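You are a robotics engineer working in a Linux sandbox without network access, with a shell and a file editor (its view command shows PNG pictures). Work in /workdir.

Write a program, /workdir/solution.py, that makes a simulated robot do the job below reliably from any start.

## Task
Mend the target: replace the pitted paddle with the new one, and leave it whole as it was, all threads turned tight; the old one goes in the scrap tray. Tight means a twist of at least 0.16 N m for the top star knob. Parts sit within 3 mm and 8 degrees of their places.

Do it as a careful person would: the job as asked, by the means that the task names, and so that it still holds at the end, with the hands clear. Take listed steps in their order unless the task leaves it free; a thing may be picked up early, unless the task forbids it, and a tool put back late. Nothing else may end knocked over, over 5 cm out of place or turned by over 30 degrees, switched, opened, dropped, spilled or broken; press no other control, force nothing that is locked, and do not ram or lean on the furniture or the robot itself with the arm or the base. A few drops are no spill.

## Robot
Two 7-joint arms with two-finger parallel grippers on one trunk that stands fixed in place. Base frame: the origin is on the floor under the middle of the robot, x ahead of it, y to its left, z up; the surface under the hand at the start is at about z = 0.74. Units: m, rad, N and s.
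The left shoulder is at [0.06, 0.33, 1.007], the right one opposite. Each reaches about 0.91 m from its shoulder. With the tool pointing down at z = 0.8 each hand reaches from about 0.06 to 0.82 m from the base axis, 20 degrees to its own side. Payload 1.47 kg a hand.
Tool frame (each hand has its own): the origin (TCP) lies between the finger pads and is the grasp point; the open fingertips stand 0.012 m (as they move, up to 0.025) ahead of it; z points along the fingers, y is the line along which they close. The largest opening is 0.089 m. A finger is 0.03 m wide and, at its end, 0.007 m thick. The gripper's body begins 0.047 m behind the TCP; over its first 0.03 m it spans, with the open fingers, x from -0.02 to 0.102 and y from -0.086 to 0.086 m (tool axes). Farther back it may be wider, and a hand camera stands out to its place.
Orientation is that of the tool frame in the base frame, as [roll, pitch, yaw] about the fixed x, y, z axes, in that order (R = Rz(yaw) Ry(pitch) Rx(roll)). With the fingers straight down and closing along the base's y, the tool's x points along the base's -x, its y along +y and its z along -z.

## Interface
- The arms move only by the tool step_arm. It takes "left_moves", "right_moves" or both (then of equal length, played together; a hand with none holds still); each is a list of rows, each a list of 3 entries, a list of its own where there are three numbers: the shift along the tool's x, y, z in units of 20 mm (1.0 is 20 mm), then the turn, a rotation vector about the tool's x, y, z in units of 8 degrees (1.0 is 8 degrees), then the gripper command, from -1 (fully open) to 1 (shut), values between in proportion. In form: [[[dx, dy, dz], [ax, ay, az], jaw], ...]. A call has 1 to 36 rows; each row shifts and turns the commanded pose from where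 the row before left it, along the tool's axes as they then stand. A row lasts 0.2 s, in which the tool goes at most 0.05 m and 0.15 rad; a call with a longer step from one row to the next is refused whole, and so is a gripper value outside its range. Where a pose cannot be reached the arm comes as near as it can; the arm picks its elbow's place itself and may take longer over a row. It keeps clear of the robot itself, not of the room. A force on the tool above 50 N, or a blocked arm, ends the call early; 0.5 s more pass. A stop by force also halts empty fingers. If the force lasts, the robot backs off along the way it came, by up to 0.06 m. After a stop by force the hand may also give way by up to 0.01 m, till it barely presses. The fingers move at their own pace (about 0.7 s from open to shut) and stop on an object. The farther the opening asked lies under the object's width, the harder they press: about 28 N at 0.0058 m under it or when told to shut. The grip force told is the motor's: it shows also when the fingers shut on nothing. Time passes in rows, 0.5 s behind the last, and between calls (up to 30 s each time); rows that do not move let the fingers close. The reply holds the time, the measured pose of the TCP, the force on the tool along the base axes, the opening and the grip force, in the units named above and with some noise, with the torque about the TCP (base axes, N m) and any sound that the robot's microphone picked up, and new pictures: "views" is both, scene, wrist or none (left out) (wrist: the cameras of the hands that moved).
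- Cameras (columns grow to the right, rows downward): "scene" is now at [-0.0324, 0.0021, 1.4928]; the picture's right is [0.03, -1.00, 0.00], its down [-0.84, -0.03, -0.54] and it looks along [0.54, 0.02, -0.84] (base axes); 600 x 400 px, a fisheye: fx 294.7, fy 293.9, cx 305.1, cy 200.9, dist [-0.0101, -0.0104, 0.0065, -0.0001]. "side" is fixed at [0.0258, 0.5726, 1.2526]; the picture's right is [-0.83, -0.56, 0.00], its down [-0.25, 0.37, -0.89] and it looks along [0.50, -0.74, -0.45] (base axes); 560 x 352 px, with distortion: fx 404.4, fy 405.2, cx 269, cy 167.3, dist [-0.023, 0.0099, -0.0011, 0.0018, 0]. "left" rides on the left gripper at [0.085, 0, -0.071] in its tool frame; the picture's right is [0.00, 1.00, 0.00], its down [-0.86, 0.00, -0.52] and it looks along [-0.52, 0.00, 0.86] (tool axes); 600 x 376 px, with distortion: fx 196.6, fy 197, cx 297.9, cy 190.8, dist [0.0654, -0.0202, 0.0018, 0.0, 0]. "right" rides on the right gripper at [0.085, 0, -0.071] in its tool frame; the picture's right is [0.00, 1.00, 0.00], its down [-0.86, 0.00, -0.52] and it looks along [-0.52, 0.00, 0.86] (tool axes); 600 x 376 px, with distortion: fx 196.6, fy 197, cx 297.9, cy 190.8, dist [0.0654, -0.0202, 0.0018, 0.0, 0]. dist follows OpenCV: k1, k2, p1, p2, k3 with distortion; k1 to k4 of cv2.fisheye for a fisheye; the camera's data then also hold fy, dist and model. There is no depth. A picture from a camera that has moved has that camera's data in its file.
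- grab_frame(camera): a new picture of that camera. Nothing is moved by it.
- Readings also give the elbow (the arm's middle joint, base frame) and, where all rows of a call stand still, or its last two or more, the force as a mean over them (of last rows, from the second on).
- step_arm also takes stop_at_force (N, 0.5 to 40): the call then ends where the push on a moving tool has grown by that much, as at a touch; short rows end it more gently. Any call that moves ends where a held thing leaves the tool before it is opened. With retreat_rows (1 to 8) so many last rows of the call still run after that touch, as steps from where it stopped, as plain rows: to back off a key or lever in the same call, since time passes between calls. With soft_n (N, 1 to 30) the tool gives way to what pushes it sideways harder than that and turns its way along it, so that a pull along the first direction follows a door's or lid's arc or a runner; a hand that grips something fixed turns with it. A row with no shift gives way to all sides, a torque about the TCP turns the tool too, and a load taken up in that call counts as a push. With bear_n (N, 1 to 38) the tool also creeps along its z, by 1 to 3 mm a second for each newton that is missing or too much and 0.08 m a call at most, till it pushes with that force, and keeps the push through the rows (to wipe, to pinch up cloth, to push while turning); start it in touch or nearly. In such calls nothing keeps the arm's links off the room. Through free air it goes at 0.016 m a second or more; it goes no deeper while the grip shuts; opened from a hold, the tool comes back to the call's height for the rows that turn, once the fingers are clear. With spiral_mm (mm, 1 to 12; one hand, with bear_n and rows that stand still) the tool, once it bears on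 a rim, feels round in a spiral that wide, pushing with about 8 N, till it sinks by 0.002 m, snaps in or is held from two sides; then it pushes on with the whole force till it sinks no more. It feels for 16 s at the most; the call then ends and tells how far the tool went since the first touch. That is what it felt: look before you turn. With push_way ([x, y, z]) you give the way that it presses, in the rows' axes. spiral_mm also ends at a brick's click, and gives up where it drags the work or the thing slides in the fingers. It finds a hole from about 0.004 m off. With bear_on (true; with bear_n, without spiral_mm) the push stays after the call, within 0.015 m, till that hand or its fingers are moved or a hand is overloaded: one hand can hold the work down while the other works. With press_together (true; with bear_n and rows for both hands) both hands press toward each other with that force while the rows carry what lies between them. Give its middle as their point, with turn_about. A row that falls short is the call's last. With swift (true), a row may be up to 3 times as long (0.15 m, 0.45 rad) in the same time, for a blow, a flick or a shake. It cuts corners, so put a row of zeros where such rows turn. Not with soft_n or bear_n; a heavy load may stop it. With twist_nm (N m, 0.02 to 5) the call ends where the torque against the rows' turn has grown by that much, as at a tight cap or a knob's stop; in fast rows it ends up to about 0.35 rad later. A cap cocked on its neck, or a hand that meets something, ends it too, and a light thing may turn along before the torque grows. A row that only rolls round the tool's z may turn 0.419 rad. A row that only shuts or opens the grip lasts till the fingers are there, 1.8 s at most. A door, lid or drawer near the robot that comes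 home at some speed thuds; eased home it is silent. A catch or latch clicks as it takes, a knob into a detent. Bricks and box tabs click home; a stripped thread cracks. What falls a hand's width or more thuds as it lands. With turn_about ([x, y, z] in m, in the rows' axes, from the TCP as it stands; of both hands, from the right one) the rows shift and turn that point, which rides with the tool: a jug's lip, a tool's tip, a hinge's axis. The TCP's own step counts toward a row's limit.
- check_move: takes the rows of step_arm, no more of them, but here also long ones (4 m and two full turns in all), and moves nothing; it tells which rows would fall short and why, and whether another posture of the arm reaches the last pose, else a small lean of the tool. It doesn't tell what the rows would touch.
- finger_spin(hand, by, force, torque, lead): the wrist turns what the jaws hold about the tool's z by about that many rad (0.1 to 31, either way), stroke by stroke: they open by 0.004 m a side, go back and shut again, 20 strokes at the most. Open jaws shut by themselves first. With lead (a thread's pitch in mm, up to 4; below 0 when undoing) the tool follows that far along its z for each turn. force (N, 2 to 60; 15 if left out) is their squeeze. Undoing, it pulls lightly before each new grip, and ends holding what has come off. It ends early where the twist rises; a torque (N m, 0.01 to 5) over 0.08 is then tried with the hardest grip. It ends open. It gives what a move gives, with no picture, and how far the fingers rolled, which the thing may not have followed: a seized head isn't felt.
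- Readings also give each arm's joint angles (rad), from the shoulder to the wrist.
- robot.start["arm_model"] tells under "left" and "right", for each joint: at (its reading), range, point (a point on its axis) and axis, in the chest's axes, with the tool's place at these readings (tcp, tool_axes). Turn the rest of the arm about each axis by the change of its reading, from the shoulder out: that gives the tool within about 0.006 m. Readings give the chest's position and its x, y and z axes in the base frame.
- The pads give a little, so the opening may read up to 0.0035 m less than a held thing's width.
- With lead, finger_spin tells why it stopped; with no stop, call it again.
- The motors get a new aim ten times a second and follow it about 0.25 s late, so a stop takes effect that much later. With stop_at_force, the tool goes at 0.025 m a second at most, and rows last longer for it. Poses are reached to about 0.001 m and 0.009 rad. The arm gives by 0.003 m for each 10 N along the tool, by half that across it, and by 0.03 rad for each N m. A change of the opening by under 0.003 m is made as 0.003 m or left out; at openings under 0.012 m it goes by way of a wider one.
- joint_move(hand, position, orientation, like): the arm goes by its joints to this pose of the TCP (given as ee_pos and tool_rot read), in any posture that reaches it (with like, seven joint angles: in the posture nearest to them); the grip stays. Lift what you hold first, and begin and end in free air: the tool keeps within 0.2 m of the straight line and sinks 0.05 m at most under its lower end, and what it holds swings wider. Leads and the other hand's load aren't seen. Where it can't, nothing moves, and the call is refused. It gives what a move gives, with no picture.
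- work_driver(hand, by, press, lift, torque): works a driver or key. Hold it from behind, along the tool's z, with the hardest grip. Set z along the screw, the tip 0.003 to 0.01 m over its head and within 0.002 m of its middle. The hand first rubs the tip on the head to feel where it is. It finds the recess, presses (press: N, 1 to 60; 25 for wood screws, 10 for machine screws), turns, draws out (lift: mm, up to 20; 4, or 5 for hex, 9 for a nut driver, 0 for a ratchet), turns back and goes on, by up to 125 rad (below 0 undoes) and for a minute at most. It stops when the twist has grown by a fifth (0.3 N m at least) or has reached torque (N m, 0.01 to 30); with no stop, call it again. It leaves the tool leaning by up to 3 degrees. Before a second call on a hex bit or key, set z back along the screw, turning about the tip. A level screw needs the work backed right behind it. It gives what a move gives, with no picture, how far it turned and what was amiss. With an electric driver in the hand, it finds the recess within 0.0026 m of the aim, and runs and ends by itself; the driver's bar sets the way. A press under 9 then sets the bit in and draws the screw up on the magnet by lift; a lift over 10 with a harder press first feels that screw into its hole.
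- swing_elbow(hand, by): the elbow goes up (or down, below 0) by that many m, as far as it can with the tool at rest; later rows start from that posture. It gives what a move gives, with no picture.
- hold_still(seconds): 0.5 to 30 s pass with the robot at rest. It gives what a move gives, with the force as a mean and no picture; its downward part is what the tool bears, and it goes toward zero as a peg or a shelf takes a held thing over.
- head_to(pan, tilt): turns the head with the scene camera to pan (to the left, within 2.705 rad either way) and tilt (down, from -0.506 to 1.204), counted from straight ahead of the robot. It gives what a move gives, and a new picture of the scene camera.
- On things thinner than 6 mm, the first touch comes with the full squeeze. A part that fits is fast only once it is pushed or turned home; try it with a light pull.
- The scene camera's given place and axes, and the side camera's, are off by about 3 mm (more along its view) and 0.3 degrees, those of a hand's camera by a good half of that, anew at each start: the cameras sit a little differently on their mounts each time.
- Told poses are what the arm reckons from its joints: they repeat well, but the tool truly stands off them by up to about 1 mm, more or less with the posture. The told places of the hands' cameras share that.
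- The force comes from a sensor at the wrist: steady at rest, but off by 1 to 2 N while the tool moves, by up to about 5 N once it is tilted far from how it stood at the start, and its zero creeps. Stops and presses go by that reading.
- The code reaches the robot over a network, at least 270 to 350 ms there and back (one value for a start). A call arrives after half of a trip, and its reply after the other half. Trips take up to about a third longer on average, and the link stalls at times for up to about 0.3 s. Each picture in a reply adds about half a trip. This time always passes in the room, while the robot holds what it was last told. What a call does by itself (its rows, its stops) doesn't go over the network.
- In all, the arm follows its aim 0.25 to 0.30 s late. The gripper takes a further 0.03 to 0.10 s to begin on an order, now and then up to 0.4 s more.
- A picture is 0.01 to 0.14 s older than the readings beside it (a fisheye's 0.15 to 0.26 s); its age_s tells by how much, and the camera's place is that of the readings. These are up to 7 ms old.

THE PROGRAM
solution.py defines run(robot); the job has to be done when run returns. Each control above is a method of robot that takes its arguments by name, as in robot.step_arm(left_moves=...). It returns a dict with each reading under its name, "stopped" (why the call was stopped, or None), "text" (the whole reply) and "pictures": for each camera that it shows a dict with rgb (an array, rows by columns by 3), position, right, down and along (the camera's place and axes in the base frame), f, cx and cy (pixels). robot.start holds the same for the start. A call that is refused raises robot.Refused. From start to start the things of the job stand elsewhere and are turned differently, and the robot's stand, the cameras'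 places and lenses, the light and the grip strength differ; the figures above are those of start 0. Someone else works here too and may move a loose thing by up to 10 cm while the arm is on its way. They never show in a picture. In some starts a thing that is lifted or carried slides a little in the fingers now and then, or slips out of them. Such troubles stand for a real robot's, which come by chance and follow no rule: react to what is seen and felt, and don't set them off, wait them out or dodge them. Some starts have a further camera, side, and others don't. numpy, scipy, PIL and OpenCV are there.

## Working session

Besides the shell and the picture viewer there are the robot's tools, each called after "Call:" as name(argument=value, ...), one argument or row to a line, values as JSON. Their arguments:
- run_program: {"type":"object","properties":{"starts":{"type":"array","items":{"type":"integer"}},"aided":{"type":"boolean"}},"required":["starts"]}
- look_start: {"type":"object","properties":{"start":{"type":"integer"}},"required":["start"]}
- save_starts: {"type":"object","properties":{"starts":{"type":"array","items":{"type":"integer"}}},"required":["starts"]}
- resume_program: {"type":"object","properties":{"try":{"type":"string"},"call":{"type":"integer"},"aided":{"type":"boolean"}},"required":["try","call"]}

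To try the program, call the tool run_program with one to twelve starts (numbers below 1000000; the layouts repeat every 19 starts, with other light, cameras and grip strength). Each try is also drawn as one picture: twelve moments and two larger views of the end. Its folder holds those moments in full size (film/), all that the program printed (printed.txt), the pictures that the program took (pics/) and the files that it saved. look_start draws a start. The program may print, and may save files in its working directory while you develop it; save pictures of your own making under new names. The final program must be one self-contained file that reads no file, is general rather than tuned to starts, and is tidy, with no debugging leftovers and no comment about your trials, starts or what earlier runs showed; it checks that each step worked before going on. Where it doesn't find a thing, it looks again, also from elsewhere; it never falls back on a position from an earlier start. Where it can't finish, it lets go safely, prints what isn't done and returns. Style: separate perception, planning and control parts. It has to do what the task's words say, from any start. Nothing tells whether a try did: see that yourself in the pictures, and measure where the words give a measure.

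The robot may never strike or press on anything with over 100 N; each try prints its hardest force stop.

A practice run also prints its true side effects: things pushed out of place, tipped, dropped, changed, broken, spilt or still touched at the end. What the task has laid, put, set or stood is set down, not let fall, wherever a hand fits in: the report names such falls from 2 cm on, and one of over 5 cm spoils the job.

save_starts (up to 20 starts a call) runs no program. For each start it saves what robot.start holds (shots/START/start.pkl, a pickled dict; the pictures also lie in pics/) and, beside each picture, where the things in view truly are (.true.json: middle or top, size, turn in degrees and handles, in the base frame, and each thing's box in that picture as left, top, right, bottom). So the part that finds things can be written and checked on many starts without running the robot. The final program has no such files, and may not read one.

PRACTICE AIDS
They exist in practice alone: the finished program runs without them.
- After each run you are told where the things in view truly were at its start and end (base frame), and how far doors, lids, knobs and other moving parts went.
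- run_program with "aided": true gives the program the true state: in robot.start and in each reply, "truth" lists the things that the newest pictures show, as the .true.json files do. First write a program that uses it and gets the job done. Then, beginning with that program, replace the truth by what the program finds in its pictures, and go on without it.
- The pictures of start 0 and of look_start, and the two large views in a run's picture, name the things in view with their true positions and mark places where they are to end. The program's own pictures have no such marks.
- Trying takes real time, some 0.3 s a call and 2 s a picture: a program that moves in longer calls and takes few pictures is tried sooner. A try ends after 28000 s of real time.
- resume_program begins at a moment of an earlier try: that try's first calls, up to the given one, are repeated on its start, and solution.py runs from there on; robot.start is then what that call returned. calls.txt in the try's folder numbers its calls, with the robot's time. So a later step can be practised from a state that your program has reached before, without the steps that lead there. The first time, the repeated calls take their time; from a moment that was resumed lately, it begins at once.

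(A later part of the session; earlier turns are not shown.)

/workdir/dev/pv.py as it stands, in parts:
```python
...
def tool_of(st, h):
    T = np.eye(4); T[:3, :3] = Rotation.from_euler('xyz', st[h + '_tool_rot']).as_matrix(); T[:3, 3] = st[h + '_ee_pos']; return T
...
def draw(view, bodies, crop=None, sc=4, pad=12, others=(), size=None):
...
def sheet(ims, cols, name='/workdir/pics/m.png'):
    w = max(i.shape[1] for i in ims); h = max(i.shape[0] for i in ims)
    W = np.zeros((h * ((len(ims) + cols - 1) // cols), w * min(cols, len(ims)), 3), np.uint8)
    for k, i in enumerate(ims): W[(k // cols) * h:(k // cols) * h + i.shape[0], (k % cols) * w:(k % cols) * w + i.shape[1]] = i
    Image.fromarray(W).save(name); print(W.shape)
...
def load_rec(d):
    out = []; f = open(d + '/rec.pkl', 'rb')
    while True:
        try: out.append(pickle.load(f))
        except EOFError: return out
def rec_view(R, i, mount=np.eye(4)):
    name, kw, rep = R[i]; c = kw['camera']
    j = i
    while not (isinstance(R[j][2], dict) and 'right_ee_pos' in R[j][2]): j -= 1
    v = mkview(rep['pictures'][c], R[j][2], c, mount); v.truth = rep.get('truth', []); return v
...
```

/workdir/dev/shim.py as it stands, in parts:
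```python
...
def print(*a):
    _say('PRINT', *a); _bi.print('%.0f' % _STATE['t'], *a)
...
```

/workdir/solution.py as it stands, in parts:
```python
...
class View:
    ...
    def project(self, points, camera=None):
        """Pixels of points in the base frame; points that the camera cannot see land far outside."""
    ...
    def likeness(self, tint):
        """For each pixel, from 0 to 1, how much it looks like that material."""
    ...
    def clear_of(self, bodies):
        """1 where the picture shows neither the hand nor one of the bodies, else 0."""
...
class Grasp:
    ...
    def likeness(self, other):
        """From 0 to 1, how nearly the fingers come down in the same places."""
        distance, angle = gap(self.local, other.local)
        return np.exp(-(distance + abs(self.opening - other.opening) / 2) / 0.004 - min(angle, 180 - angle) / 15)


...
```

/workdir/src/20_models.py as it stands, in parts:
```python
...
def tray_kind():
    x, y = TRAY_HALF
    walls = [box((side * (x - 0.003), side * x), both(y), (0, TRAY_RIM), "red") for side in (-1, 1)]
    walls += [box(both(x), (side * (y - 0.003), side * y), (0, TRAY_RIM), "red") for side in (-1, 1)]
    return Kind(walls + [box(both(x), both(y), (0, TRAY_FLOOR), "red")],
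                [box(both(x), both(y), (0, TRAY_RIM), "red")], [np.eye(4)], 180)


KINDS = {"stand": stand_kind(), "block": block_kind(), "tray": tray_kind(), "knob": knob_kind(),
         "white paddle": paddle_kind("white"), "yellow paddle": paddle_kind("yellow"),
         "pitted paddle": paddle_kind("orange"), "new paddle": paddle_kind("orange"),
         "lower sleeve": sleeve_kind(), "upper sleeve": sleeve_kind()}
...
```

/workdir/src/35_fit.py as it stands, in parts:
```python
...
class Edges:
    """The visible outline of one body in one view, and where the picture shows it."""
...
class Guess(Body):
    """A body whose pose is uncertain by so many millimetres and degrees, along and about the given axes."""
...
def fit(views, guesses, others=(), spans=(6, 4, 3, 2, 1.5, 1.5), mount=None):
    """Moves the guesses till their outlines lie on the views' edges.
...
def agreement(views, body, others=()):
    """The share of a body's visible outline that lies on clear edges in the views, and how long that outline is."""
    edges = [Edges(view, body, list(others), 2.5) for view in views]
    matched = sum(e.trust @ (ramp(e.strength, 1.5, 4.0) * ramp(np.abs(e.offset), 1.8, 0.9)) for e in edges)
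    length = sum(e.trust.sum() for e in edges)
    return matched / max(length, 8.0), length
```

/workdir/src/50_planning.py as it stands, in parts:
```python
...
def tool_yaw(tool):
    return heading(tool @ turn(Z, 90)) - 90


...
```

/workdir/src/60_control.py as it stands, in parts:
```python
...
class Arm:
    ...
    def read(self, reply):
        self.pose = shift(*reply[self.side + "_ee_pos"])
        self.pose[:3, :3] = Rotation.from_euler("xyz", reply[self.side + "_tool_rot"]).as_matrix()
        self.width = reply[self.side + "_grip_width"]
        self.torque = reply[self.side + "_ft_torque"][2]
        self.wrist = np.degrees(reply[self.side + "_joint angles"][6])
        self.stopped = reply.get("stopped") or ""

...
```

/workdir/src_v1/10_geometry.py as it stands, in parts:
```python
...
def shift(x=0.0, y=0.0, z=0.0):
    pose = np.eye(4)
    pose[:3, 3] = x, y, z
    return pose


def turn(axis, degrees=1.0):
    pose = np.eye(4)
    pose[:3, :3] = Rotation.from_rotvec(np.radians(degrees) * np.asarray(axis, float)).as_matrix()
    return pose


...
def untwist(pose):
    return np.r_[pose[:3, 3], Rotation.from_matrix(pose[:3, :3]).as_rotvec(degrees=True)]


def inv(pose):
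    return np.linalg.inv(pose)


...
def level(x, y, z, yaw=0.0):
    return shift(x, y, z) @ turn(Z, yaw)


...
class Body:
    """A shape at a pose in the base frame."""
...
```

```bash
cd /workdir; for s in 0 16 1; do echo == $s; grep -E "#(2[0-9]|3[0-9]|4[0-2]) " runs/013_start$s/trace.txt | cut -c1-170 | sed 's/take_off.//; s/pick.//' ; done | head -64
```

```text
== 0
  37.0 #20 close_on.feel r 6 {'stop_at_force': 4} [ 0.546  -0.0861  0.9358] F [-0.1, 0.4, -0.4] Tz 0.0 w 0.052 
  38.5 #21 close_on.grip r 1  [ 0.5453 -0.0868  0.9363] F [-1.6, -1.5, 0.5] Tz -0.02 w 0.0341 
  42.9 #22 unscrew r 18  [ 0.5463 -0.0872  0.9367] F [0.1, -2.1, 2.5] Tz -0.02 w 0.0341 
  48.3 #23 unscrew.regrip_knob r 16  [ 0.5459 -0.0856  0.9359] F [0.2, 0.3, 0.0] Tz -0.01 w 0.0331 
  54.0 #24 unscrew r 24  [ 0.547  -0.087   0.9366] F [2.9, -0.7, 0.7] Tz -0.03 w 0.0331 
  59.3 #25 unscrew.regrip_knob r 16  [ 0.5458 -0.0863  0.9359] F [0.0, -0.1, 0.5] Tz 0.0 w 0.0331 
  64.9 #26 unscrew r 24  [ 0.5467 -0.0871  0.9366] F [1.7, -2.2, 2.4] Tz -0.02 w 0.0331 
  70.3 #27 unscrew.regrip_knob r 16  [ 0.5459 -0.0865  0.9361] F [2.3, -1.6, 0.4] Tz 0.02 w 0.0335 
  76.0 #28 unscrew r 24  [ 0.5466 -0.0873  0.9368] F [1.4, -2.3, 2.5] Tz -0.03 w 0.0335 
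  80.7 #29 unscrew.regrip_knob r 16  [ 0.5459 -0.0862  0.936 ] F [1.6, -0.7, 0.2] Tz -0.02 w 0.0331 
  86.5 #30 unscrew r 24  [ 0.5467 -0.0871  0.9366] F [2.0, -2.1, 2.0] Tz -0.03 w 0.0331 
  92.7 #31 unscrew.regrip_knob r 16  [ 0.546  -0.0858  0.9365] F [0.3, 0.4, 0.0] Tz 0.01 w 0.0335 
  98.4 #32 unscrew r 24  [ 0.5474 -0.087   0.9371] F [3.4, -1.1, 1.0] Tz -0.02 w 0.0335 
 103.8 #33 unscrew.regrip_knob r 16  [ 0.5459 -0.0865  0.936 ] F [2.7, 0.0, 0.1] Tz 0.03 w 0.0335 
 109.4 #34 unscrew r 24  [ 0.5466 -0.087   0.9366] F [1.1, -2.3, 1.5] Tz -0.03 w 0.0335 
 110.9 #35 recover.feel r 10 {'stop_at_force': 12} [ 0.5461 -0.0866  0.9366] F [2.9, -0.3, -2.7] Tz 0.02 w 0.0335 STOP 3 (right hand): force the row's lin
 113.8 #36 park.go_above.travel r 6  [ 0.4303 -0.0354  0.9857] F [-0.3, -0.3, -17.9] Tz 0.01 w 0.0335 
 116.9 #38 look_near.view_from.travel r 4  [ 0.5534 -0.1552  0.9863] F [-0.2, 0.1, -18.6] Tz 0.0 w 0.0335 
 119.2 #40 look_near.view_from.travel r 4  [ 0.5375 -0.0166  0.9855] F [-0.1, -0.1, -17.9] Tz 0.01 w 0.0335 
== 16
  37.6 #20 close_on.feel r 6 {'stop_at_force': 4} [ 0.5578 -0.1515  0.9359] F [0.0, 0.0, 0.2] Tz 0.0 w 0.0519 
  39.4 #21 close_on.grip r 1  [ 0.5584 -0.1509  0.9361] F [1.4, 2.1, 0.3] Tz 0.01 w 0.0328 
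  44.1 #22 unscrew r 18  [ 0.5596 -0.1506  0.937 ] F [3.4, 1.1, 0.5] Tz -0.03 w 0.0328 
  49.6 #23 unscrew.regrip_knob r 16  [ 0.559  -0.1514  0.9362] F [1.0, 0.0, 0.0] Tz 0.0 w 0.0336 
  55.4 #24 unscrew r 24  [ 0.5585 -0.1507  0.9371] F [0.8, 2.6, 2.6] Tz -0.02 w 0.0336 
  60.5 #25 unscrew.regrip_knob r 16  [ 0.5588 -0.1512  0.9367] F [2.5, 0.0, 0.2] Tz 0.01 w 0.0336 
  66.3 #26 unscrew r 24  [ 0.5588 -0.1505  0.9377] F [0.9, 1.8, 4.4] Tz -0.04 w 0.0336 
  72.1 #27 unscrew.regrip_knob r 16  [ 0.5587 -0.1518  0.9367] F [2.0, 0.0, 0.1] Tz -0.01 w 0.0328 
  77.8 #28 unscrew r 24  [ 0.5585 -0.1508  0.9377] F [1.1, 1.9, 4.0] Tz -0.04 w 0.0328 
  84.0 #29 unscrew.regrip_knob r 16  [ 0.5588 -0.1513  0.9362] F [1.9, 0.2, 0.2] Tz -0.02 w 0.0336 
  89.8 #30 unscrew r 24  [ 0.5589 -0.1506  0.9373] F [1.8, 2.5, 2.4] Tz -0.03 w 0.0336 
  94.6 #31 unscrew.regrip_knob r 16  [ 0.5587 -0.1515  0.9361] F [0.7, -0.1, 0.3] Tz -0.03 w 0.0336 
 100.4 #32 unscrew r 24  [ 0.5585 -0.1507  0.9372] F [1.2, 2.9, 2.3] Tz -0.04 w 0.0336 
 105.4 #33 unscrew.regrip_knob r 16  [ 0.5584 -0.1517  0.9365] F [1.0, -0.2, 0.1] Tz -0.01 w 0.0328 
 111.2 #34 unscrew r 24  [ 0.5583 -0.1507  0.9373] F [1.2, 2.8, 2.7] Tz -0.04 w 0.0328 
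 116.0 #35 unscrew.regrip_knob r 16  [ 0.5586 -0.1511  0.9368] F [2.5, 0.0, 0.0] Tz 0.02 w 0.0336 
 121.7 #36 unscrew r 24  [ 0.5585 -0.151   0.9377] F [0.5, 2.6, 3.6] Tz -0.02 w 0.0336 
 123.2 #37 unscrew.feel r 4 {'stop_at_force': 3} [ 0.5586 -0.151   0.9377] F [0.2, 1.3, 0.9] Tz -0.01 w 0.0336 STOP 3 (right hand): force the row's lin
 124.4 #38 unscrew.move r 1  [ 0.5587 -0.1524  0.9433] F [-0.1, 0.0, -0.4] Tz -0.01 w 0.0336 
 129.2 #39 unscrew.regrip_knob r 16  [ 0.5587 -0.1512  0.9443] F [-0.6, 0.3, 2.2] Tz -0.01 w 0.0336 
 135.7 #40 unscrew r 24  [ 0.5585 -0.1516  0.945 ] F [-0.9, -2.1, 0.0] Tz -0.04 w 0.0336 
 138.2 #41 unscrew.feel r 4 {'stop_at_force': 3} [ 0.5583 -0.1522  0.9464] F [0.0, 0.0, -0.2] Tz 0.0 w 0.0336 
 139.3 #42 lift.feel r 1 {'stop_at_force': 5} [ 0.5586 -0.1512  0.9511] F [0.0, 0.1, -0.5] Tz 0.0 w 0.0336 
== 1
  36.8 #20 close_on.feel r 6 {'stop_at_force': 4} [ 0.393  -0.0552  0.9356] F [-0.2, -0.1, 0.2] Tz 0.02 w 0.0521 
  38.0 #21 close_on.grip r 1  [ 0.3931 -0.0561  0.9357] F [-0.8, -2.7, 0.7] Tz 0.01 w 0.0329 
  42.5 #22 unscrew r 18  [ 0.391  -0.0562  0.9363] F [-6.0, -2.9, 2.2] Tz -0.02 w 0.0329 
  47.6 #23 unscrew.regrip_knob r 16  [ 0.3917 -0.0555  0.9359] F [-3.1, -1.3, 1.6] Tz 0.0 w 0.0336 
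  53.3 #24 unscrew r 24  [ 0.3925 -0.0554  0.937 ] F [-4.0, -2.4, 2.9] Tz -0.02 w 0.0336 
  58.6 #25 unscrew.regrip_knob r 16  [ 0.3917 -0.0556  0.936 ] F [-3.1, -2.2, 1.8] Tz 0.01 w 0.0336 
  64.3 #26 unscrew r 24  [ 0.392  -0.056   0.9371] F [-4.0, -2.8, 4.0] Tz -0.02 w 0.0336 
  69.8 #27 unscrew.regrip_knob r 16  [ 0.3918 -0.0553  0.9359] F [-3.0, -0.4, 0.4] Tz 0.01 w 0.0329 
  75.4 #28 unscrew r 24  [ 0.3924 -0.0555  0.9369] F [-2.9, -2.8, 3.2] Tz -0.03 w 0.0329 
  81.2 #29 unscrew.regrip_knob r 16  [ 0.3919 -0.0553  0.936 ] F [-2.9, -0.1, 0.6] Tz -0.02 w 0.0336 
  86.8 #30 unscrew r 24  [ 0.3924 -0.0556  0.9368] F [-2.8, -3.0, 2.5] Tz -0.03 w 0.0336 
  92.3 #31 unscrew.regrip_knob r 16  [ 0.3918 -0.0556  0.9359] F [-2.5, -1.0, 1.1] Tz 0.01 w 0.0336 
  98.0 #32 unscrew r 24  [ 0.3924 -0.0555  0.9368] F [-4.3, -3.2, 2.8] Tz -0.04 w 0.0336 
 103.1 #33 unscrew.regrip_knob r 16  [ 0.3921 -0.0555  0.9361] F [-2.5, -0.1, 0.9] Tz -0.02 w 0.0329 
 109.0 #34 unscrew r 24  [ 0.3926 -0.0557  0.937 ] F [-5.0, -2.5, 3.7] Tz -0.02 w 0.0329 
 114.4 #35 unscrew.regrip_knob r 16  [ 0.3919 -0.0554  0.936 ] F [-2.6, -1.4, 1.3] Tz 0.02 w 0.0336 
 115.9 #36 recover.feel r 10 {'stop_at_force': 12} [ 0.3901 -0.0565  0.9361] F [-7.4, -3.7, 1.1] Tz -0.01 w 0.0336 STOP 3 (right hand): force the row's lin
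 117.7 #37 park.go_above.travel r 7  [ 0.3615 -0.0322  0.9854] F [0.1, -0.1, 0.4] Tz 0.0 w 0.0 STOP 5 (right hand): the held thing left the tool; the commanded pose is no
 125.6 #38 look_near.view_from.travel r 35  [ 0.4159 -0.1207  0.9852] F [-0.2, 0.1, 0.0] Tz -0.01 w 0.0 
```

```bash
cd /workdir; grep -A32 -E "#42 " runs/013_start16/trace.txt | cut -c1-170 | sed 's/take_off.//; s/pick.//'; grep -E "#(9[0-9]|1[0-2][0-9]) " runs/013_start1/trace.txt | cut -c1-250 | grep -A4 -B3 "scrap.go_above" | head -12;  grep "refine new" runs/013_start3/trace.txt | head -16 | cut -c1-150
```

```text
 139.3 #42 lift.feel r 1 {'stop_at_force': 5} [ 0.5586 -0.1512  0.9511] F [0.0, 0.1, -0.5] Tz 0.0 w 0.0336 
 140.8 #43 lift.go_above.travel r 3  [ 0.5583 -0.1516  0.9838] F [0.1, 0.0, -0.3] Tz 0.0 w 0.0336 
 143.1 #44 park.go_above.travel r 3  [ 0.4327 -0.1581  0.9839] F [0.0, 0.2, -0.5] Tz 0.0 w 0.0336 
 143.1    refine stand 1 0.46 at [ 0.559 -0.152  0.74 ] err [-14.   -1.5   0.3] yaw -101.0/56 tilt 0.0/0
 143.1    grip_on knob NONE
 147.0 #46 park.set_down.move r 5  [ 0.4328 -0.1586  0.8253] F [-0.1, 0.0, -0.1] Tz 0.0 w 0.0336 
 149.7 #47 park.set_down.feel r 9 {'stop_at_force': 3} [ 0.4325 -0.1573  0.7827] F [0.0, 0.0, 0.1] Tz -0.01 w 0.0336 
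 151.9 #48 park.set_down.feel r 11 {'stop_at_force': 2} [ 0.4328 -0.1571  0.7749] F [0.0, -0.1, 0.3] Tz 0.0 w 0.0336 STOP 7 (right hand): force the row's lin
 153.2 #49 leave.let_go.grip r 1  [ 0.4328 -0.158   0.7748] F [0.0, 0.0, 0.0] Tz -0.01 w 0.0512 
 154.7 #50 set_down.leave.move r 3  [ 0.4322 -0.1586  0.8246] F [0.0, 0.0, -0.2] Tz -0.01 w 0.0512 
 154.7    refine knob 1 0.27 at [ 0.433 -0.155  0.754] err [-14.3  -2.3  -0. ] yaw 158.3/80 tilt 0.4/0
 154.7    refine knob 1 0.41 at [ 0.433 -0.157  0.759] err [-13.7  -4.2   5. ] yaw 111.5/80 tilt 2.4/0
 157.7 #52 look_near.view_from.travel r 7  [ 0.4398 -0.2276  0.9849] F [-0.2, 0.2, -0.2] Tz -0.01 w 0.0512 
 160.7 #54 look_near.view_from.travel r 4  [ 0.4247 -0.0897  0.9847] F [-0.1, 0.0, -0.1] Tz -0.01 w 0.0512 
 160.7    refine knob 2 0.56 at [ 0.558 -0.152  0.913] err [111.2   1.5 158.6] yaw 155.9/80 tilt 0.1/0
 160.7    refine knob 2 0.99 at [ 0.447 -0.154  0.754] err [-0.1 -1.3  0.2] yaw -99.6/80 tilt 0.8/0
 160.7    refine knob 2 1.00 at [ 0.447 -0.154  0.754] err [-0.2 -1.3  0.2] yaw 140.2/80 tilt 0.3/0
 160.7    refine knob 2 0.99 at [ 0.447 -0.154  0.754] err [-0.3 -1.3  0.3] yaw -39.9/80 tilt 1.1/0
 160.7    refine knob 2 0.99 at [ 0.447 -0.154  0.754] err [-0.2 -1.3  0.2] yaw 80.3/80 tilt 0.7/0
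 160.7    refine knob 2 0.99 at [ 0.447 -0.154  0.754] err [-0.1 -1.4  0.2] yaw -159.8/80 tilt 0.8/0
 160.7 PRINT Trying to unscrew the knob: the knob was not where it had been
 160.7 ===== unscrew the knob True
 160.7    grasp yellow paddle  cost 0.7 open 0.038 [0.     0.     0.0223] yaw -278 room 0.0102
 171.6 #56 close_on.go_above.travel r 35  [ 0.5588 -0.1524  0.9848] F [-0.2, 0.0, -0.2] Tz -0.01 w 0.0379 
 171.6    refine stand 1 0.27 at [ 0.558 -0.151  0.74 ] err [-14.7  -1.3   0.3] yaw -98.0/56 tilt 0.0/0
 179.8 #58 look_near.view_from.travel r 34  [ 0.5594 -0.2215  0.985 ] F [-0.2, 0.0, -0.3] Tz -0.01 w 0.0379 
 182.0 #60 look_near.view_from.travel r 4  [ 0.5577 -0.0816  0.9844] F [0.1, -0.1, 0.1] Tz -0.01 w 0.0379 
 292.3 #108 pick.close_on.grip r 1  [ 0.3941 -0.0553  0.8676] F [-0.9, -2.5, 0.6] Tz 0.01 w 0.0199 
 297.0 #109 pick.lift.feel r 19 {'stop_at_force': 5} [ 0.3944 -0.0549  0.9612] F [0.0, -0.1, -0.8] Tz 0.01 w 0.0199 
 298.4 #110 lift.go_above.travel r 3  [ 0.3942 -0.0545  0.9867] F [-0.2, -0.1, -1.1] Tz 0.02 w 0.0199 
 301.9 #111 scrap.go_above.travel r 12  [0.347  0.1706 0.987 ] F [-0.2, -0.1, -0.8] Tz 0.01 w 0.0199 
 307.6 #113 look_near.view_from.travel r 21  [0.4142 0.1542 0.9866] F [-0.5, -0.1, -0.8] Tz 0.01 w 0.0199 
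 310.0 #115 look_near.view_from.travel r 4  [0.3471 0.234  0.9868] F [0.1, -0.1, -1.1] Tz 0.0 w 0.0199 right hand out of reach, approached as far as the arm can: row 4 (row 4: the arm would meet the other arm; short by 0.035 m and 0.
 315.1 #116 scrap.go_above.travel r 21  [0.3476 0.1695 0.9847] F [0.1, -0.1, -1.0] Tz 0.02 w 0.0199 
 320.9 #118 look_near.view_from.travel r 21  [0.4143 0.1546 0.9855] F [-0.3, -0.1, -1.0] Tz 0.0 w 0.0199 
 323.1 #120 look_near.view_from.travel r 4  [0.3489 0.2326 0.9848] F [-0.2, 0.0, -0.9] Tz 0.01 w 0.0199 right hand out of reach, approached as far as the arm can: row 4 (row 4: the arm would meet the other arm; short by 0.035 m and 0.
 328.1 #121 scrap.go_above.travel r 21  [0.3468 0.1696 0.9852] F [0.1, -0.2, -0.9] Tz 0.01 w 0.0199 
 333.9 #123 look_near.view_from.travel r 21  [0.4145 0.1549 0.9861] F [-0.1, 0.0, -0.7] Tz 0.0 w 0.0199 
 336.2 #125 look_near.view_from.travel r 4  [0.3475 0.2339 0.985 ] F [0.1, 0.1, -1.0] Tz -0.01 w 0.0199 right hand out of reach, approached as far as the arm can: row 4 (row 4: the arm would meet the other arm; short by 0.035 m and 0.
  12.0    refine new paddle 3 0.10 at [0.688 0.028 0.75 ] err [467.6 326.9 -28.5] yaw 24.6/-141 tilt 91.4/7
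  12.0    refine new paddle 3 0.21 at [0.708 0.125 0.748] err [478.7 378.5 -30.2] yaw -46.0/-141 tilt 89.4/7
  12.0    refine new paddle 3 0.10 at [0.681 0.066 0.751] err [464.1 350.2 -27.3] yaw 2.6/-141 tilt 89.5/7
  12.0    refine new paddle 3 0.31 at [0.799 0.094 0.766] err [505.  361.1  -1.2] yaw -157.7/-141 tilt 7.6/7
  12.0    refine new paddle 3 0.19 at [0.681 0.094 0.751] err [462.2 363.6 -25.8] yaw -17.8/-141 tilt 90.1/7
  38.2    refine new paddle 2 0.25 at [ 0.609 -0.083  0.765] err [364.3 236.5  -0.1] yaw 71.5/-141 tilt 11.2/7
  38.2    refine new paddle 2 0.18 at [0.658 0.063 0.769] err [388.1 308.    6.1] yaw -108.5/-141 tilt 15.0/7
  38.2    refine new paddle 2 0.32 at [ 0.661 -0.088  0.765] err [391.2 232.7  -5.6] yaw 107.9/-141 tilt 4.1/7
  38.2    refine new paddle 2 0.19 at [ 0.588 -0.082  0.767] err [352.8 233.4   2.2] yaw 57.6/-141 tilt 12.0/7
  38.2    refine new paddle 2 0.20 at [ 0.638 -0.092  0.77 ] err [376.3 227.   12.4] yaw 98.0/-141 tilt 25.3/7
  43.1    refine new paddle 2 0.18 at [0.645 0.067 0.772] err [381.5 309.6   7.7] yaw -99.4/-141 tilt 12.5/7
  43.1    refine new paddle 2 0.26 at [ 0.609 -0.085  0.766] err [364.3 235.4  -0.3] yaw 72.1/-141 tilt 9.9/7
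  43.1    refine new paddle 2 0.20 at [ 0.637 -0.092  0.772] err [375.7 227.5  14. ] yaw 97.3/-141 tilt 24.2/7
  43.1    refine new paddle 2 0.17 at [0.617 0.064 0.767] err [368.  306.8   1.5] yaw -77.9/-141 tilt 11.3/7
  43.1    refine new paddle 2 0.28 at [ 0.659 -0.086  0.765] err [389.4 234.5  -2.6] yaw 108.8/-141 tilt 7.5/7
  47.9    refine new paddle 2 0.14 at [ 0.704 -0.054  0.767] err [413.7 247.7   5.7] yaw 148.8/-141 tilt 19.3/7
```

```bash
cd /workdir; ls runs/013_start16/film; cat > dev/a2.py <<'EOF'
exec(open('/workdir/dev/pv.py').read())
R = load_rec('runs/013_start16')
for i in range(35,45):
    n,k,r=R[i]
    print(i, r['time_s'], r['right_ee_pos'], r['right_contact_force'], r['right_ft_torque'], round(tool_yaw(tool_of(r,'right'))), [(t['name'][:6],t['centre'],t['yaw']) for t in r.get('truth',[]) if t['name'] in ('target stand','top star knob') and 'yaw' in t], [l for l in r['text'].split('\n') if 'sound' in l or 'heard' in l])
EOF
python3 dev/a2.py
```

```text
00_0s.png
01_7s.png
02_22s.png
03_38s.png
04_50s.png
05_66s.png
06_78s.png
07_100s.png
08_122s.png
09_138s.png
10_172s.png
11_183s.png
35 116.0 [0.5586, -0.1511, 0.9368] [2.5, 0.0, 0.0] [0.01, 0.01, 0.02] 85 [('target', [0.559, -0.15, 0.826], -98.0), ('top st', [0.559, -0.15, 0.921], -7.0)] []
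36 121.7 [0.5585, -0.151, 0.9377] [0.5, 2.6, 3.6] [0.02, 0.01, -0.02] 6 [('target', [0.559, -0.15, 0.826], -98.0), ('top st', [0.559, -0.15, 0.922], -86.0)] []
37 123.2 [0.5586, -0.151, 0.9377] [0.2, 1.3, 0.9] [0.02, -0.01, -0.01] 6 [('target', [0.559, -0.15, 0.826], -98.0), ('top st', [0.559, -0.15, 0.922], -86.0)] []
38 124.4 [0.5587, -0.1524, 0.9433] [-0.1, 0.0, -0.4] [0.0, -0.01, -0.01] 6 [('target', [0.559, -0.15, 0.826], -98.0), ('top st', [0.559, -0.152, 0.927], -86.0)] []
39 129.2 [0.5587, -0.1512, 0.9443] [-0.6, 0.3, 2.2] [-0.02, -0.02, -0.01] 85 [('target', [0.559, -0.15, 0.826], -98.0), ('top st', [0.559, -0.15, 0.922], -88.0)] []
40 135.7 [0.5585, -0.1516, 0.945] [-0.9, -2.1, 0.0] [-0.06, 0.01, -0.04] 6 [('target', [0.573, -0.15, 0.826], 56.0), ('top st', [0.573, -0.15, 0.924], 69.0)] []
41 138.2 [0.5583, -0.1522, 0.9464] [0.0, 0.0, -0.2] [-0.01, 0.01, 0.0] 6 [('target', [0.573, -0.15, 0.826], 56.0), ('top st', [0.572, -0.15, 0.925], 69.0)] []
42 139.3 [0.5586, -0.1512, 0.9511] [0.0, 0.1, -0.5] [-0.01, 0.0, 0.0] 6 [('target', [0.573, -0.15, 0.826], 56.0), ('top st', [0.573, -0.149, 0.93], 69.0)] []
43 140.8 [0.5583, -0.1516, 0.9838] [0.1, 0.0, -0.3] [0.0, 0.03, 0.0] 6 [('target', [0.573, -0.15, 0.826], 56.0), ('top st', [0.573, -0.15, 0.963], 69.0)] []
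44 143.1 [0.4327, -0.1581, 0.9839] [0.0, 0.2, -0.5] [-0.03, 0.0, 0.0] 16 [('target', [0.573, -0.15, 0.826], 56.0), ('top st', [0.446, -0.154, 0.963], 80.0)] []
```

```bash
cd /workdir; cat src/10_geometry.py > solution.py; cat >> solution.py <<'EOF'
def run(robot):
    def go(tag, n, sh, deg):
        p0 = np.array(robot.step_arm(right_moves=[[[0,0,0],[0,0,0],-1]]*2)['right_ee_pos'])
        try:
            for sg in (1, -1):
                r = robot.step_arm(right_moves=[[[v/20 for v in sh],[0,0,sg*deg/8],-1]]*n)
        except robot.Refused as e:
            print(tag, 'refused', str(e)[:150]); return
        print(tag, n, sh, deg, 'moved', ((np.array(r['right_ee_pos'])-p0)*1000).round(1), 'asked', [2*n*v for v in sh])
    go('a', 14, (0,0,0.04), 12); go('b', 14, (0,0,0.12), 12); go('c', 14, (0,0,-0.3), 12); go('d', 8, (0,0,1.0), 20)
    go('e', 20, (0,0,-0.03), 8); go('f', 20, (0,0,-0.1), 8); go('g', 36, (0,0,0.04), 0); go('h', 36, (0.04,0,0.5), 0); go('i', 36, (0.0,0,-0.09), 0)
    go('j', 8, (0,0,0.08), 23.5)
EOF
cat > dev/a3.py <<'EOF'
exec(open('/workdir/dev/pv.py').read())
R = load_rec('runs/013_start3')
idx=[i for i,e in enumerate(R) if e[0]=='grab_frame'][:4]
V=[rec_view(R,i) for i in idx]
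P=level(0.257,-0.282,0.773,-141)@turn(Y,-7)@shift(-0.0405)
ims=[]
for v in V:
    c=v.project(P[:3,3][None])[0].astype(int); x0,y0=max(c[0]-60,0),max(c[1]-45,0)
    a=cv2.resize(np.clip(v.rgb[y0:y0+90,x0:x0+120],0,255).astype(np.uint8),None,fx=2.5,fy=2.5)
    b=cv2.resize((np.dstack([v.likeness('orange'),v.likeness('red'),v.clear_of([])*0.3])*255).astype(np.uint8)[y0:y0+90,x0:x0+120],None,fx=2.5,fy=2.5)
    ims.append(np.vstack([a,b]))
sheet(ims,4)
EOF
python3 dev/a3.py
```

```text
(450, 1200, 3)
```

Call:
run_program(
  starts=[0],
  aided=true,
)

```text
start 0: the program ran to its end; ended at 112 s after 30 calls; force stops 0; side effects: none; picture: runs/014_start0/film.png
truly, at the start (base frame, m): target stand middle [0.546, -0.087, 0.826], turned -110.0 degrees; white paddle middle [0.532, -0.125, 0.789], turned -110.0 degrees; brass sleeve middle [0.546, -0.087, 0.813], turned -110.0 degrees; new paddle middle [0.398, -0.357, 0.746], turned 168.0 degrees; brass sleeve middle [0.546, -0.086, 0.861], turned -110.0 degrees; yellow paddle middle [0.532, -0.125, 0.884], turned -110.0 degrees; top star knob middle [0.546, -0.087, 0.914], turned -110.0 degrees; pitted paddle middle [0.56, -0.049, 0.837], turned 70.0 degrees; scrap tray top [0.485, 0.14, 0.744], turned -90.0 degrees; scrap tray middle [0.485, 0.14, 0.755], turned -90.0 degrees; wooden peg block middle [0.442, -0.272, 0.765], turned -97.0 degrees
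truly, at the end (base frame, m): target stand middle [0.546, -0.087, 0.826], turned -110.0 degrees; white paddle middle [0.532, -0.125, 0.789], turned -110.0 degrees; brass sleeve middle [0.546, -0.087, 0.813], turned -110.0 degrees; new paddle middle [0.398, -0.357, 0.746], turned 168.0 degrees; brass sleeve middle [0.546, -0.086, 0.861], turned -110.0 degrees; yellow paddle middle [0.532, -0.125, 0.884], turned -110.0 degrees; top star knob middle [0.546, -0.087, 0.914], turned -110.0 degrees; pitted paddle middle [0.56, -0.049, 0.837], turned 70.0 degrees; scrap tray top [0.485, 0.14, 0.744], turned -90.0 degrees; wooden peg block middle [0.442, -0.272, 0.765], turned -97.0 degrees; scrap tray middle [0.485, 0.14, 0.755], turned -90.0 degrees; patch pack middle [0.395, -0.43, 0.749], turned -86.0 degrees
a 14 (0, 0, 0.04) 12 moved [-0.3  0.4  0. ] asked [0, 0, 1.12]
b 14 (0, 0, 0.12) 12 moved [ 0.6 -0.6 -3. ] asked [0, 0, 3.36]
c 14 (0, 0, -0.3) 12 moved [0.  0.6 8.5] asked [0, 0, -8.4]
d 8 (0, 0, 1.0) 20 moved [  0.2   0.  -15.3] asked [0, 0, 16.0]
e 20 (0, 0, -0.03) 8 moved [-0.4 -0.1 -0.6] asked [0, 0, -1.2]
f 20 (0, 0, -0.1) 8 moved [0.  0.1 4. ] asked [0, 0, -4.0]
g 36 (0, 0, 0.04) 0 moved [0.  0.  0.1] asked [0, 0, 2.88]
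h 36 (0.04, 0, 0.5) 0 moved [  0.   -0.4 -35.4] asked [2.88, 0, 36.0]
i 36 (0.0, 0, -0.09) 0 moved [-0.2 -0.1  6.9] asked [0.0, 0, -6.4799999999999995]
j 8 (0, 0, 0.08) 23.5 moved [ 0.1 -0.3 -1.6] asked [0, 0, 1.28]
```

View /workdir/pics/m.png

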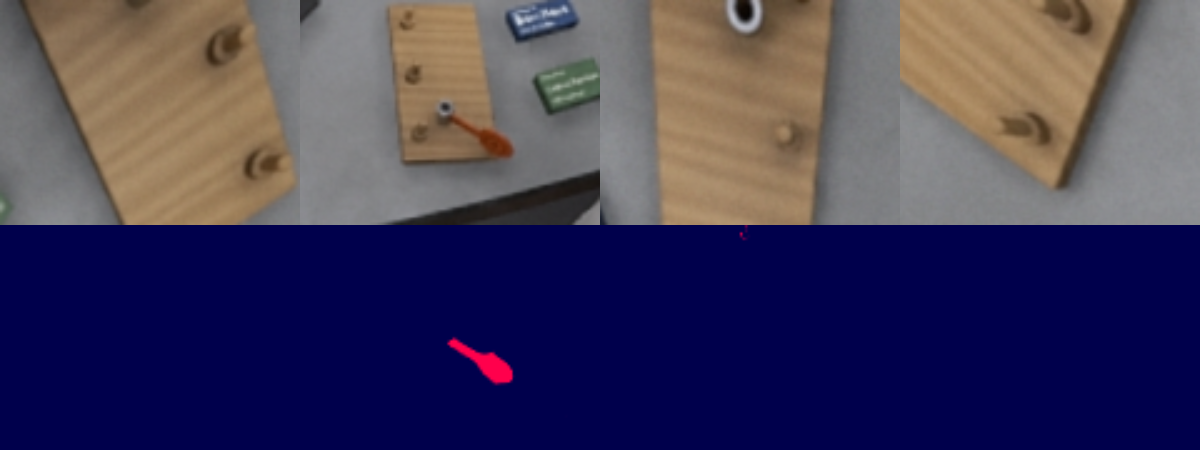

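```bash
cd /workdir; cat src/10_geometry.py > solution.py; cat >> solution.py <<'EOF'
def run(robot):
    def pose(r):
        T = shift(*r['right_ee_pos']); T[:3,:3] = Rotation.from_euler('xyz', r['right_tool_rot']).as_matrix(); return T
    def go(tag, sh, rot, calls=4):
        p0 = pose(robot.step_arm(right_moves=[[[0,0,0],[0,0,0],-1]]*2))
        for _ in range(calls):
            r = robot.step_arm(right_moves=[[[v/20 for v in sh],[v/8 for v in rot],-1]]*36)
        d = untwist(inv(p0) @ pose(r)); n = 36*calls
        print(tag, sh, rot, 'per row', (d[:3]*1000/n).round(3), (d[3:]/n).round(4), 'rad', np.radians(d[3:]/n).round(5))
    robot.step_arm(right_moves=[[[0,0,0],[0,0,45/8/6],-1]]*6)
    go('a', (0.14,0,0), (0,0,0.02)[:2]+(0,)); go('b', (-0.14,0.06,0), (0,0,0))
    go('c', (0,0,0), (0,0,0.02)); go('d', (0,0,0), (0,0,-0.08)); go('e', (0,0,0), (0,0.035,0)); go('f', (0,0,0), (0,-0.004,0.1))
EOF
```

```text
(no output)
```

Call:
run_program(
  starts=[0],
  aided=true,
)

```text
start 0: the program ran to its end; ended at 203 s after 31 calls; force stops 0; side effects: none; picture: runs/015_start0/film.png
truly, at the start (base frame, m): target stand middle [0.546, -0.087, 0.826], turned -110.0 degrees; white paddle middle [0.532, -0.125, 0.789], turned -110.0 degrees; brass sleeve middle [0.546, -0.087, 0.813], turned -110.0 degrees; new paddle middle [0.398, -0.357, 0.746], turned 168.0 degrees; brass sleeve middle [0.546, -0.086, 0.861], turned -110.0 degrees; yellow paddle middle [0.532, -0.125, 0.884], turned -110.0 degrees; top star knob middle [0.546, -0.087, 0.914], turned -110.0 degrees; pitted paddle middle [0.56, -0.049, 0.837], turned 70.0 degrees; scrap tray top [0.485, 0.14, 0.744], turned -90.0 degrees; scrap tray middle [0.485, 0.14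, 0.755], turned -90.0 degrees; wooden peg block middle [0.442, -0.272, 0.765], turned -97.0 degrees
truly, at the end (base frame, m): target stand middle [0.546, -0.087, 0.826], turned -110.0 degrees; white paddle middle [0.532, -0.125, 0.789], turned -110.0 degrees; brass sleeve middle [0.546, -0.087, 0.813], turned -110.0 degrees; new paddle middle [0.398, -0.357, 0.746], turned 168.0 degrees; brass sleeve middle [0.546, -0.086, 0.861], turned -110.0 degrees; yellow paddle middle [0.532, -0.125, 0.884], turned -110.0 degrees; top star knob middle [0.546, -0.087, 0.914], turned -110.0 degrees; pitted paddle middle [0.56, -0.049, 0.837], turned 70.0 degrees; scrap tray top [0.485, 0.14, 0.744], turned -90.0 degrees; scrap tray middle [0.485, 0.14, 0.755], turned -90.0 degrees; wooden peg block middle [0.442, -0.272, 0.765], turned -97.0 degrees
a (0.14, 0, 0) (0, 0, 0) per row [ 0.098 -0.    -0.002] [-0. -0.  0.] rad [-0. -0.  0.]
b (-0.14, 0.06, 0) (0, 0, 0) per row [-0.098  0.099 -0.   ] [-0. -0.  0.] rad [-0. -0.  0.]
c (0, 0, 0) (0, 0, 0.02) per row [ 0. -0. -0.] [-0.0005  0.      0.0211] rad [-1.0e-05  0.0e+00  3.7e-04]
d (0, 0, 0) (0, 0, -0.08) per row [-0.     0.    -0.001] [ 0.0005  0.     -0.08  ] rad [ 1.0e-05  0.0e+00 -1.4e-03]
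e (0, 0, 0) (0, 0.035, 0) per row [-0.003  0.003 -0.   ] [-0.0005  0.0394  0.    ] rad [-1.0e-05  6.9e-04  0.0e+00]
f (0, 0, 0) (0, -0.004, 0.1) per row [-0.    -0.003  0.005] [-0.0002  0.002   0.1009] rad [-0.00e+00  3.00e-05  1.76e-03]
```

```bash
cd /workdir; grep -A7 -E "#111 " runs/013_start1/trace.txt | cut -c1-170; grep "refine tray" runs/013_start*/trace.txt | awk '{print $1,$5,$6}' | sort -k1,1 -k3,3nr | awk '!s[$1]++'; cat > dev/a3.py <<'EOF'
exec(open('/workdir/dev/pv.py').read())
R = load_rec('runs/013_start1')
idx=[i for i,e in enumerate(R) if e[0]=='grab_frame']
V=[rec_view(R,i) for i in (idx[2],idx[3],112,114)]
B=Body(KINDS['tray'].shape, level(0.385,0.19,0.74,-90))
sheet([draw(v,[B],size=420) for v in V],2)
EOF
python3 dev/a3.py
```

```text
 301.9 #111 scrap.go_above.travel r 12  [0.347  0.1706 0.987 ] F [-0.2, -0.1, -0.8] Tz 0.01 w 0.0199 
 301.9    grip_on pitted paddle change [-0.5  0.7  0.7 -0.6 -1.1  2.5] share 0.95 at [0.349 0.175 0.956] err [ 0.8  1.  -1. ] yaw 57.8/58 tilt 5.7/6
 301.9    refine tray 1 0.41 at [0.37  0.206 0.74 ] err [-14.5  16.1   0. ] yaw 179.8/-90 tilt 0.0/0
 301.9    refine tray 1 0.41 at [0.37  0.206 0.74 ] err [-14.5  16.1   0. ] yaw 179.8/-90 tilt 0.0/0
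 307.6 #113 look_near.view_from.travel r 21  [0.4142 0.1542 0.9866] F [-0.5, -0.1, -0.8] Tz 0.01 w 0.0199 
 310.0 #115 look_near.view_from.travel r 4  [0.3471 0.234  0.9868] F [0.1, -0.1, -1.1] Tz 0.0 w 0.0199 right hand out of reach, approached as far as the arm can: row 4 (r
 310.0 PRINT Trying to put the pitted paddle in the scrap tray: the right arm did not get where it was sent
 315.1 #116 scrap.go_above.travel r 21  [0.3476 0.1695 0.9847] F [0.1, -0.1, -1.0] Tz 0.02 w 0.0199 
runs/013_start0/trace.txt: 3 0.58
runs/013_start1/trace.txt: 3 0.59
runs/013_start14/trace.txt: 3 0.77
runs/013_start16/trace.txt: 3 0.69
runs/013_start3/trace.txt: 3 0.70
runs/013_start6/trace.txt: 3 0.74
(840, 840, 3)
```

View /workdir/pics/m.png

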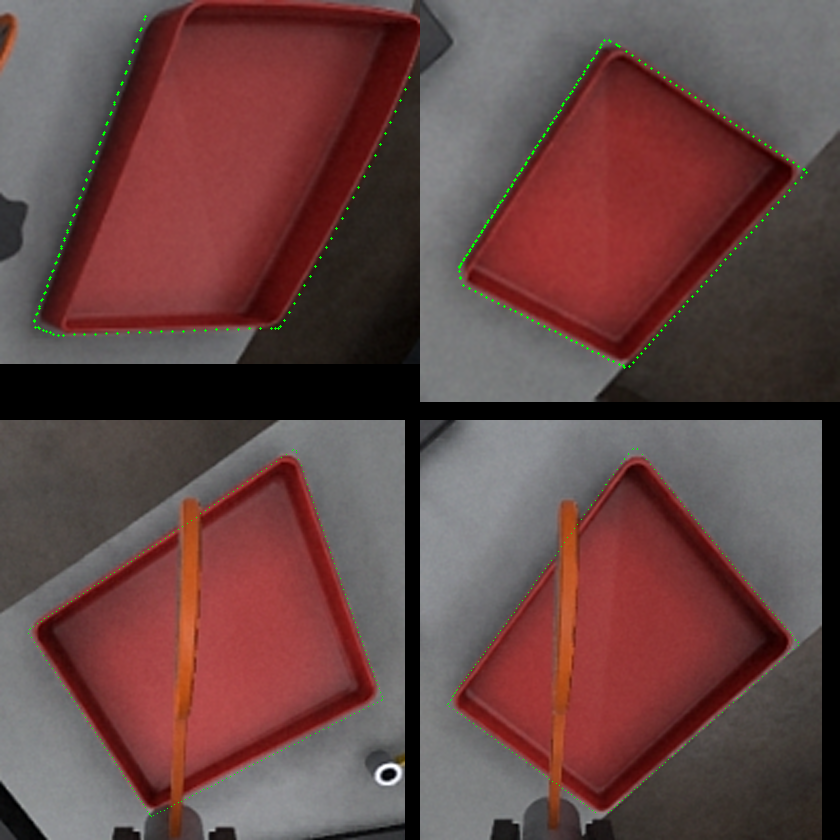

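```bash
cd /workdir; cat > dev/a4.py <<'EOF'
exec(open('/workdir/dev/pv.py').read())
data=[]
for d in ('013_start1','013_start3','013_start16','012_start4','012_start0'):
    R = load_rec('runs/'+d)
    idx=[i for i,e in enumerate(R) if e[0]=='grab_frame' and e[1]['camera']=='right']
    t=[t for t in R[0][2]['truth'] if t['name']=='scrap tray' and 'yaw' in t][0]
    V=[rec_view(R,i) for i in idx[:3]]
    data.append((V,level(*t['centre'][:2],0.74,t['yaw'])))
print(t)
for hx,hy,rim in itertools.product((0.077,0.078,0.079),(0.092,0.093,0.094),(0.028,0.030)):
    TRAY_HALF,TRAY_RIM=(hx,hy),rim; k=tray_kind(); s=[]
    for V,P in data:
        g=Guess(k.shape,P,(4,4,0.2,0.05,0.05,3)); fit(V,[g],[],(4,2,1.5)); 
        E=[Edges(v,g,[],2.5) for v in V]; o=np.concatenate([e.offset for e in E]); s.append((agreement(V,g)[0],np.median(np.abs(o)),np.median(o)))
    print(hx,hy,rim,np.mean(s,0))
EOF
python3 dev/a4.py
```

```text
Traceback (most recent call last):
  File "/workdir/dev/a4.py", line 8, in <module>
    data.append((V,level(*t['centre'][:2],0.74,t['yaw'])))
                          ~^^^^^^^^^^
KeyError: 'centre'
```

```bash
cd /workdir; sed -i "s/and 'yaw' in t\]\[0\]/and 'centre' in t][0]/; s/in R\[0\]\[2\]\['truth'\]/in R[idx[1]][2]['truth']+R[idx[2]][2]['truth']/" dev/a4.py; python3 dev/a4.py
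```

```text
{'name': 'scrap tray', 'centre': [0.485, 0.14, 0.755], 'size': [0.16, 0.19, 0.03], 'yaw': -90.0, 'tilt': 0, 'foot_top_z': [0.74, 0.77]}
0.077 0.092 0.028 [0.685 0.779 0.668]
0.077 0.092 0.03 [0.764 0.575 0.357]
0.077 0.093 0.028 [0.734 0.699 0.504]
0.077 0.093 0.03 [0.794 0.483 0.252]
0.077 0.094 0.028 [0.758 0.68  0.325]
0.077 0.094 0.03 [0.812 0.531 0.108]
0.078 0.092 0.028 [0.751 0.584 0.342]
0.078 0.092 0.03 [0.8   0.568 0.141]
0.078 0.093 0.028 [0.8   0.57  0.283]
0.078 0.093 0.03 [0.825 0.508 0.015]
0.078 0.094 0.028 [0.819 0.546 0.091]
0.078 0.094 0.03 [ 0.84   0.525 -0.095]
0.079 0.092 0.028 [0.769 0.631 0.08 ]
0.079 0.092 0.03 [ 0.758  0.658 -0.037]
0.079 0.093 0.028 [0.805 0.573 0.036]
0.079 0.093 0.03 [ 0.792  0.609 -0.153]
0.079 0.094 0.028 [ 0.827  0.574 -0.111]
0.079 0.094 0.03 [ 0.799  0.657 -0.28 ]
```

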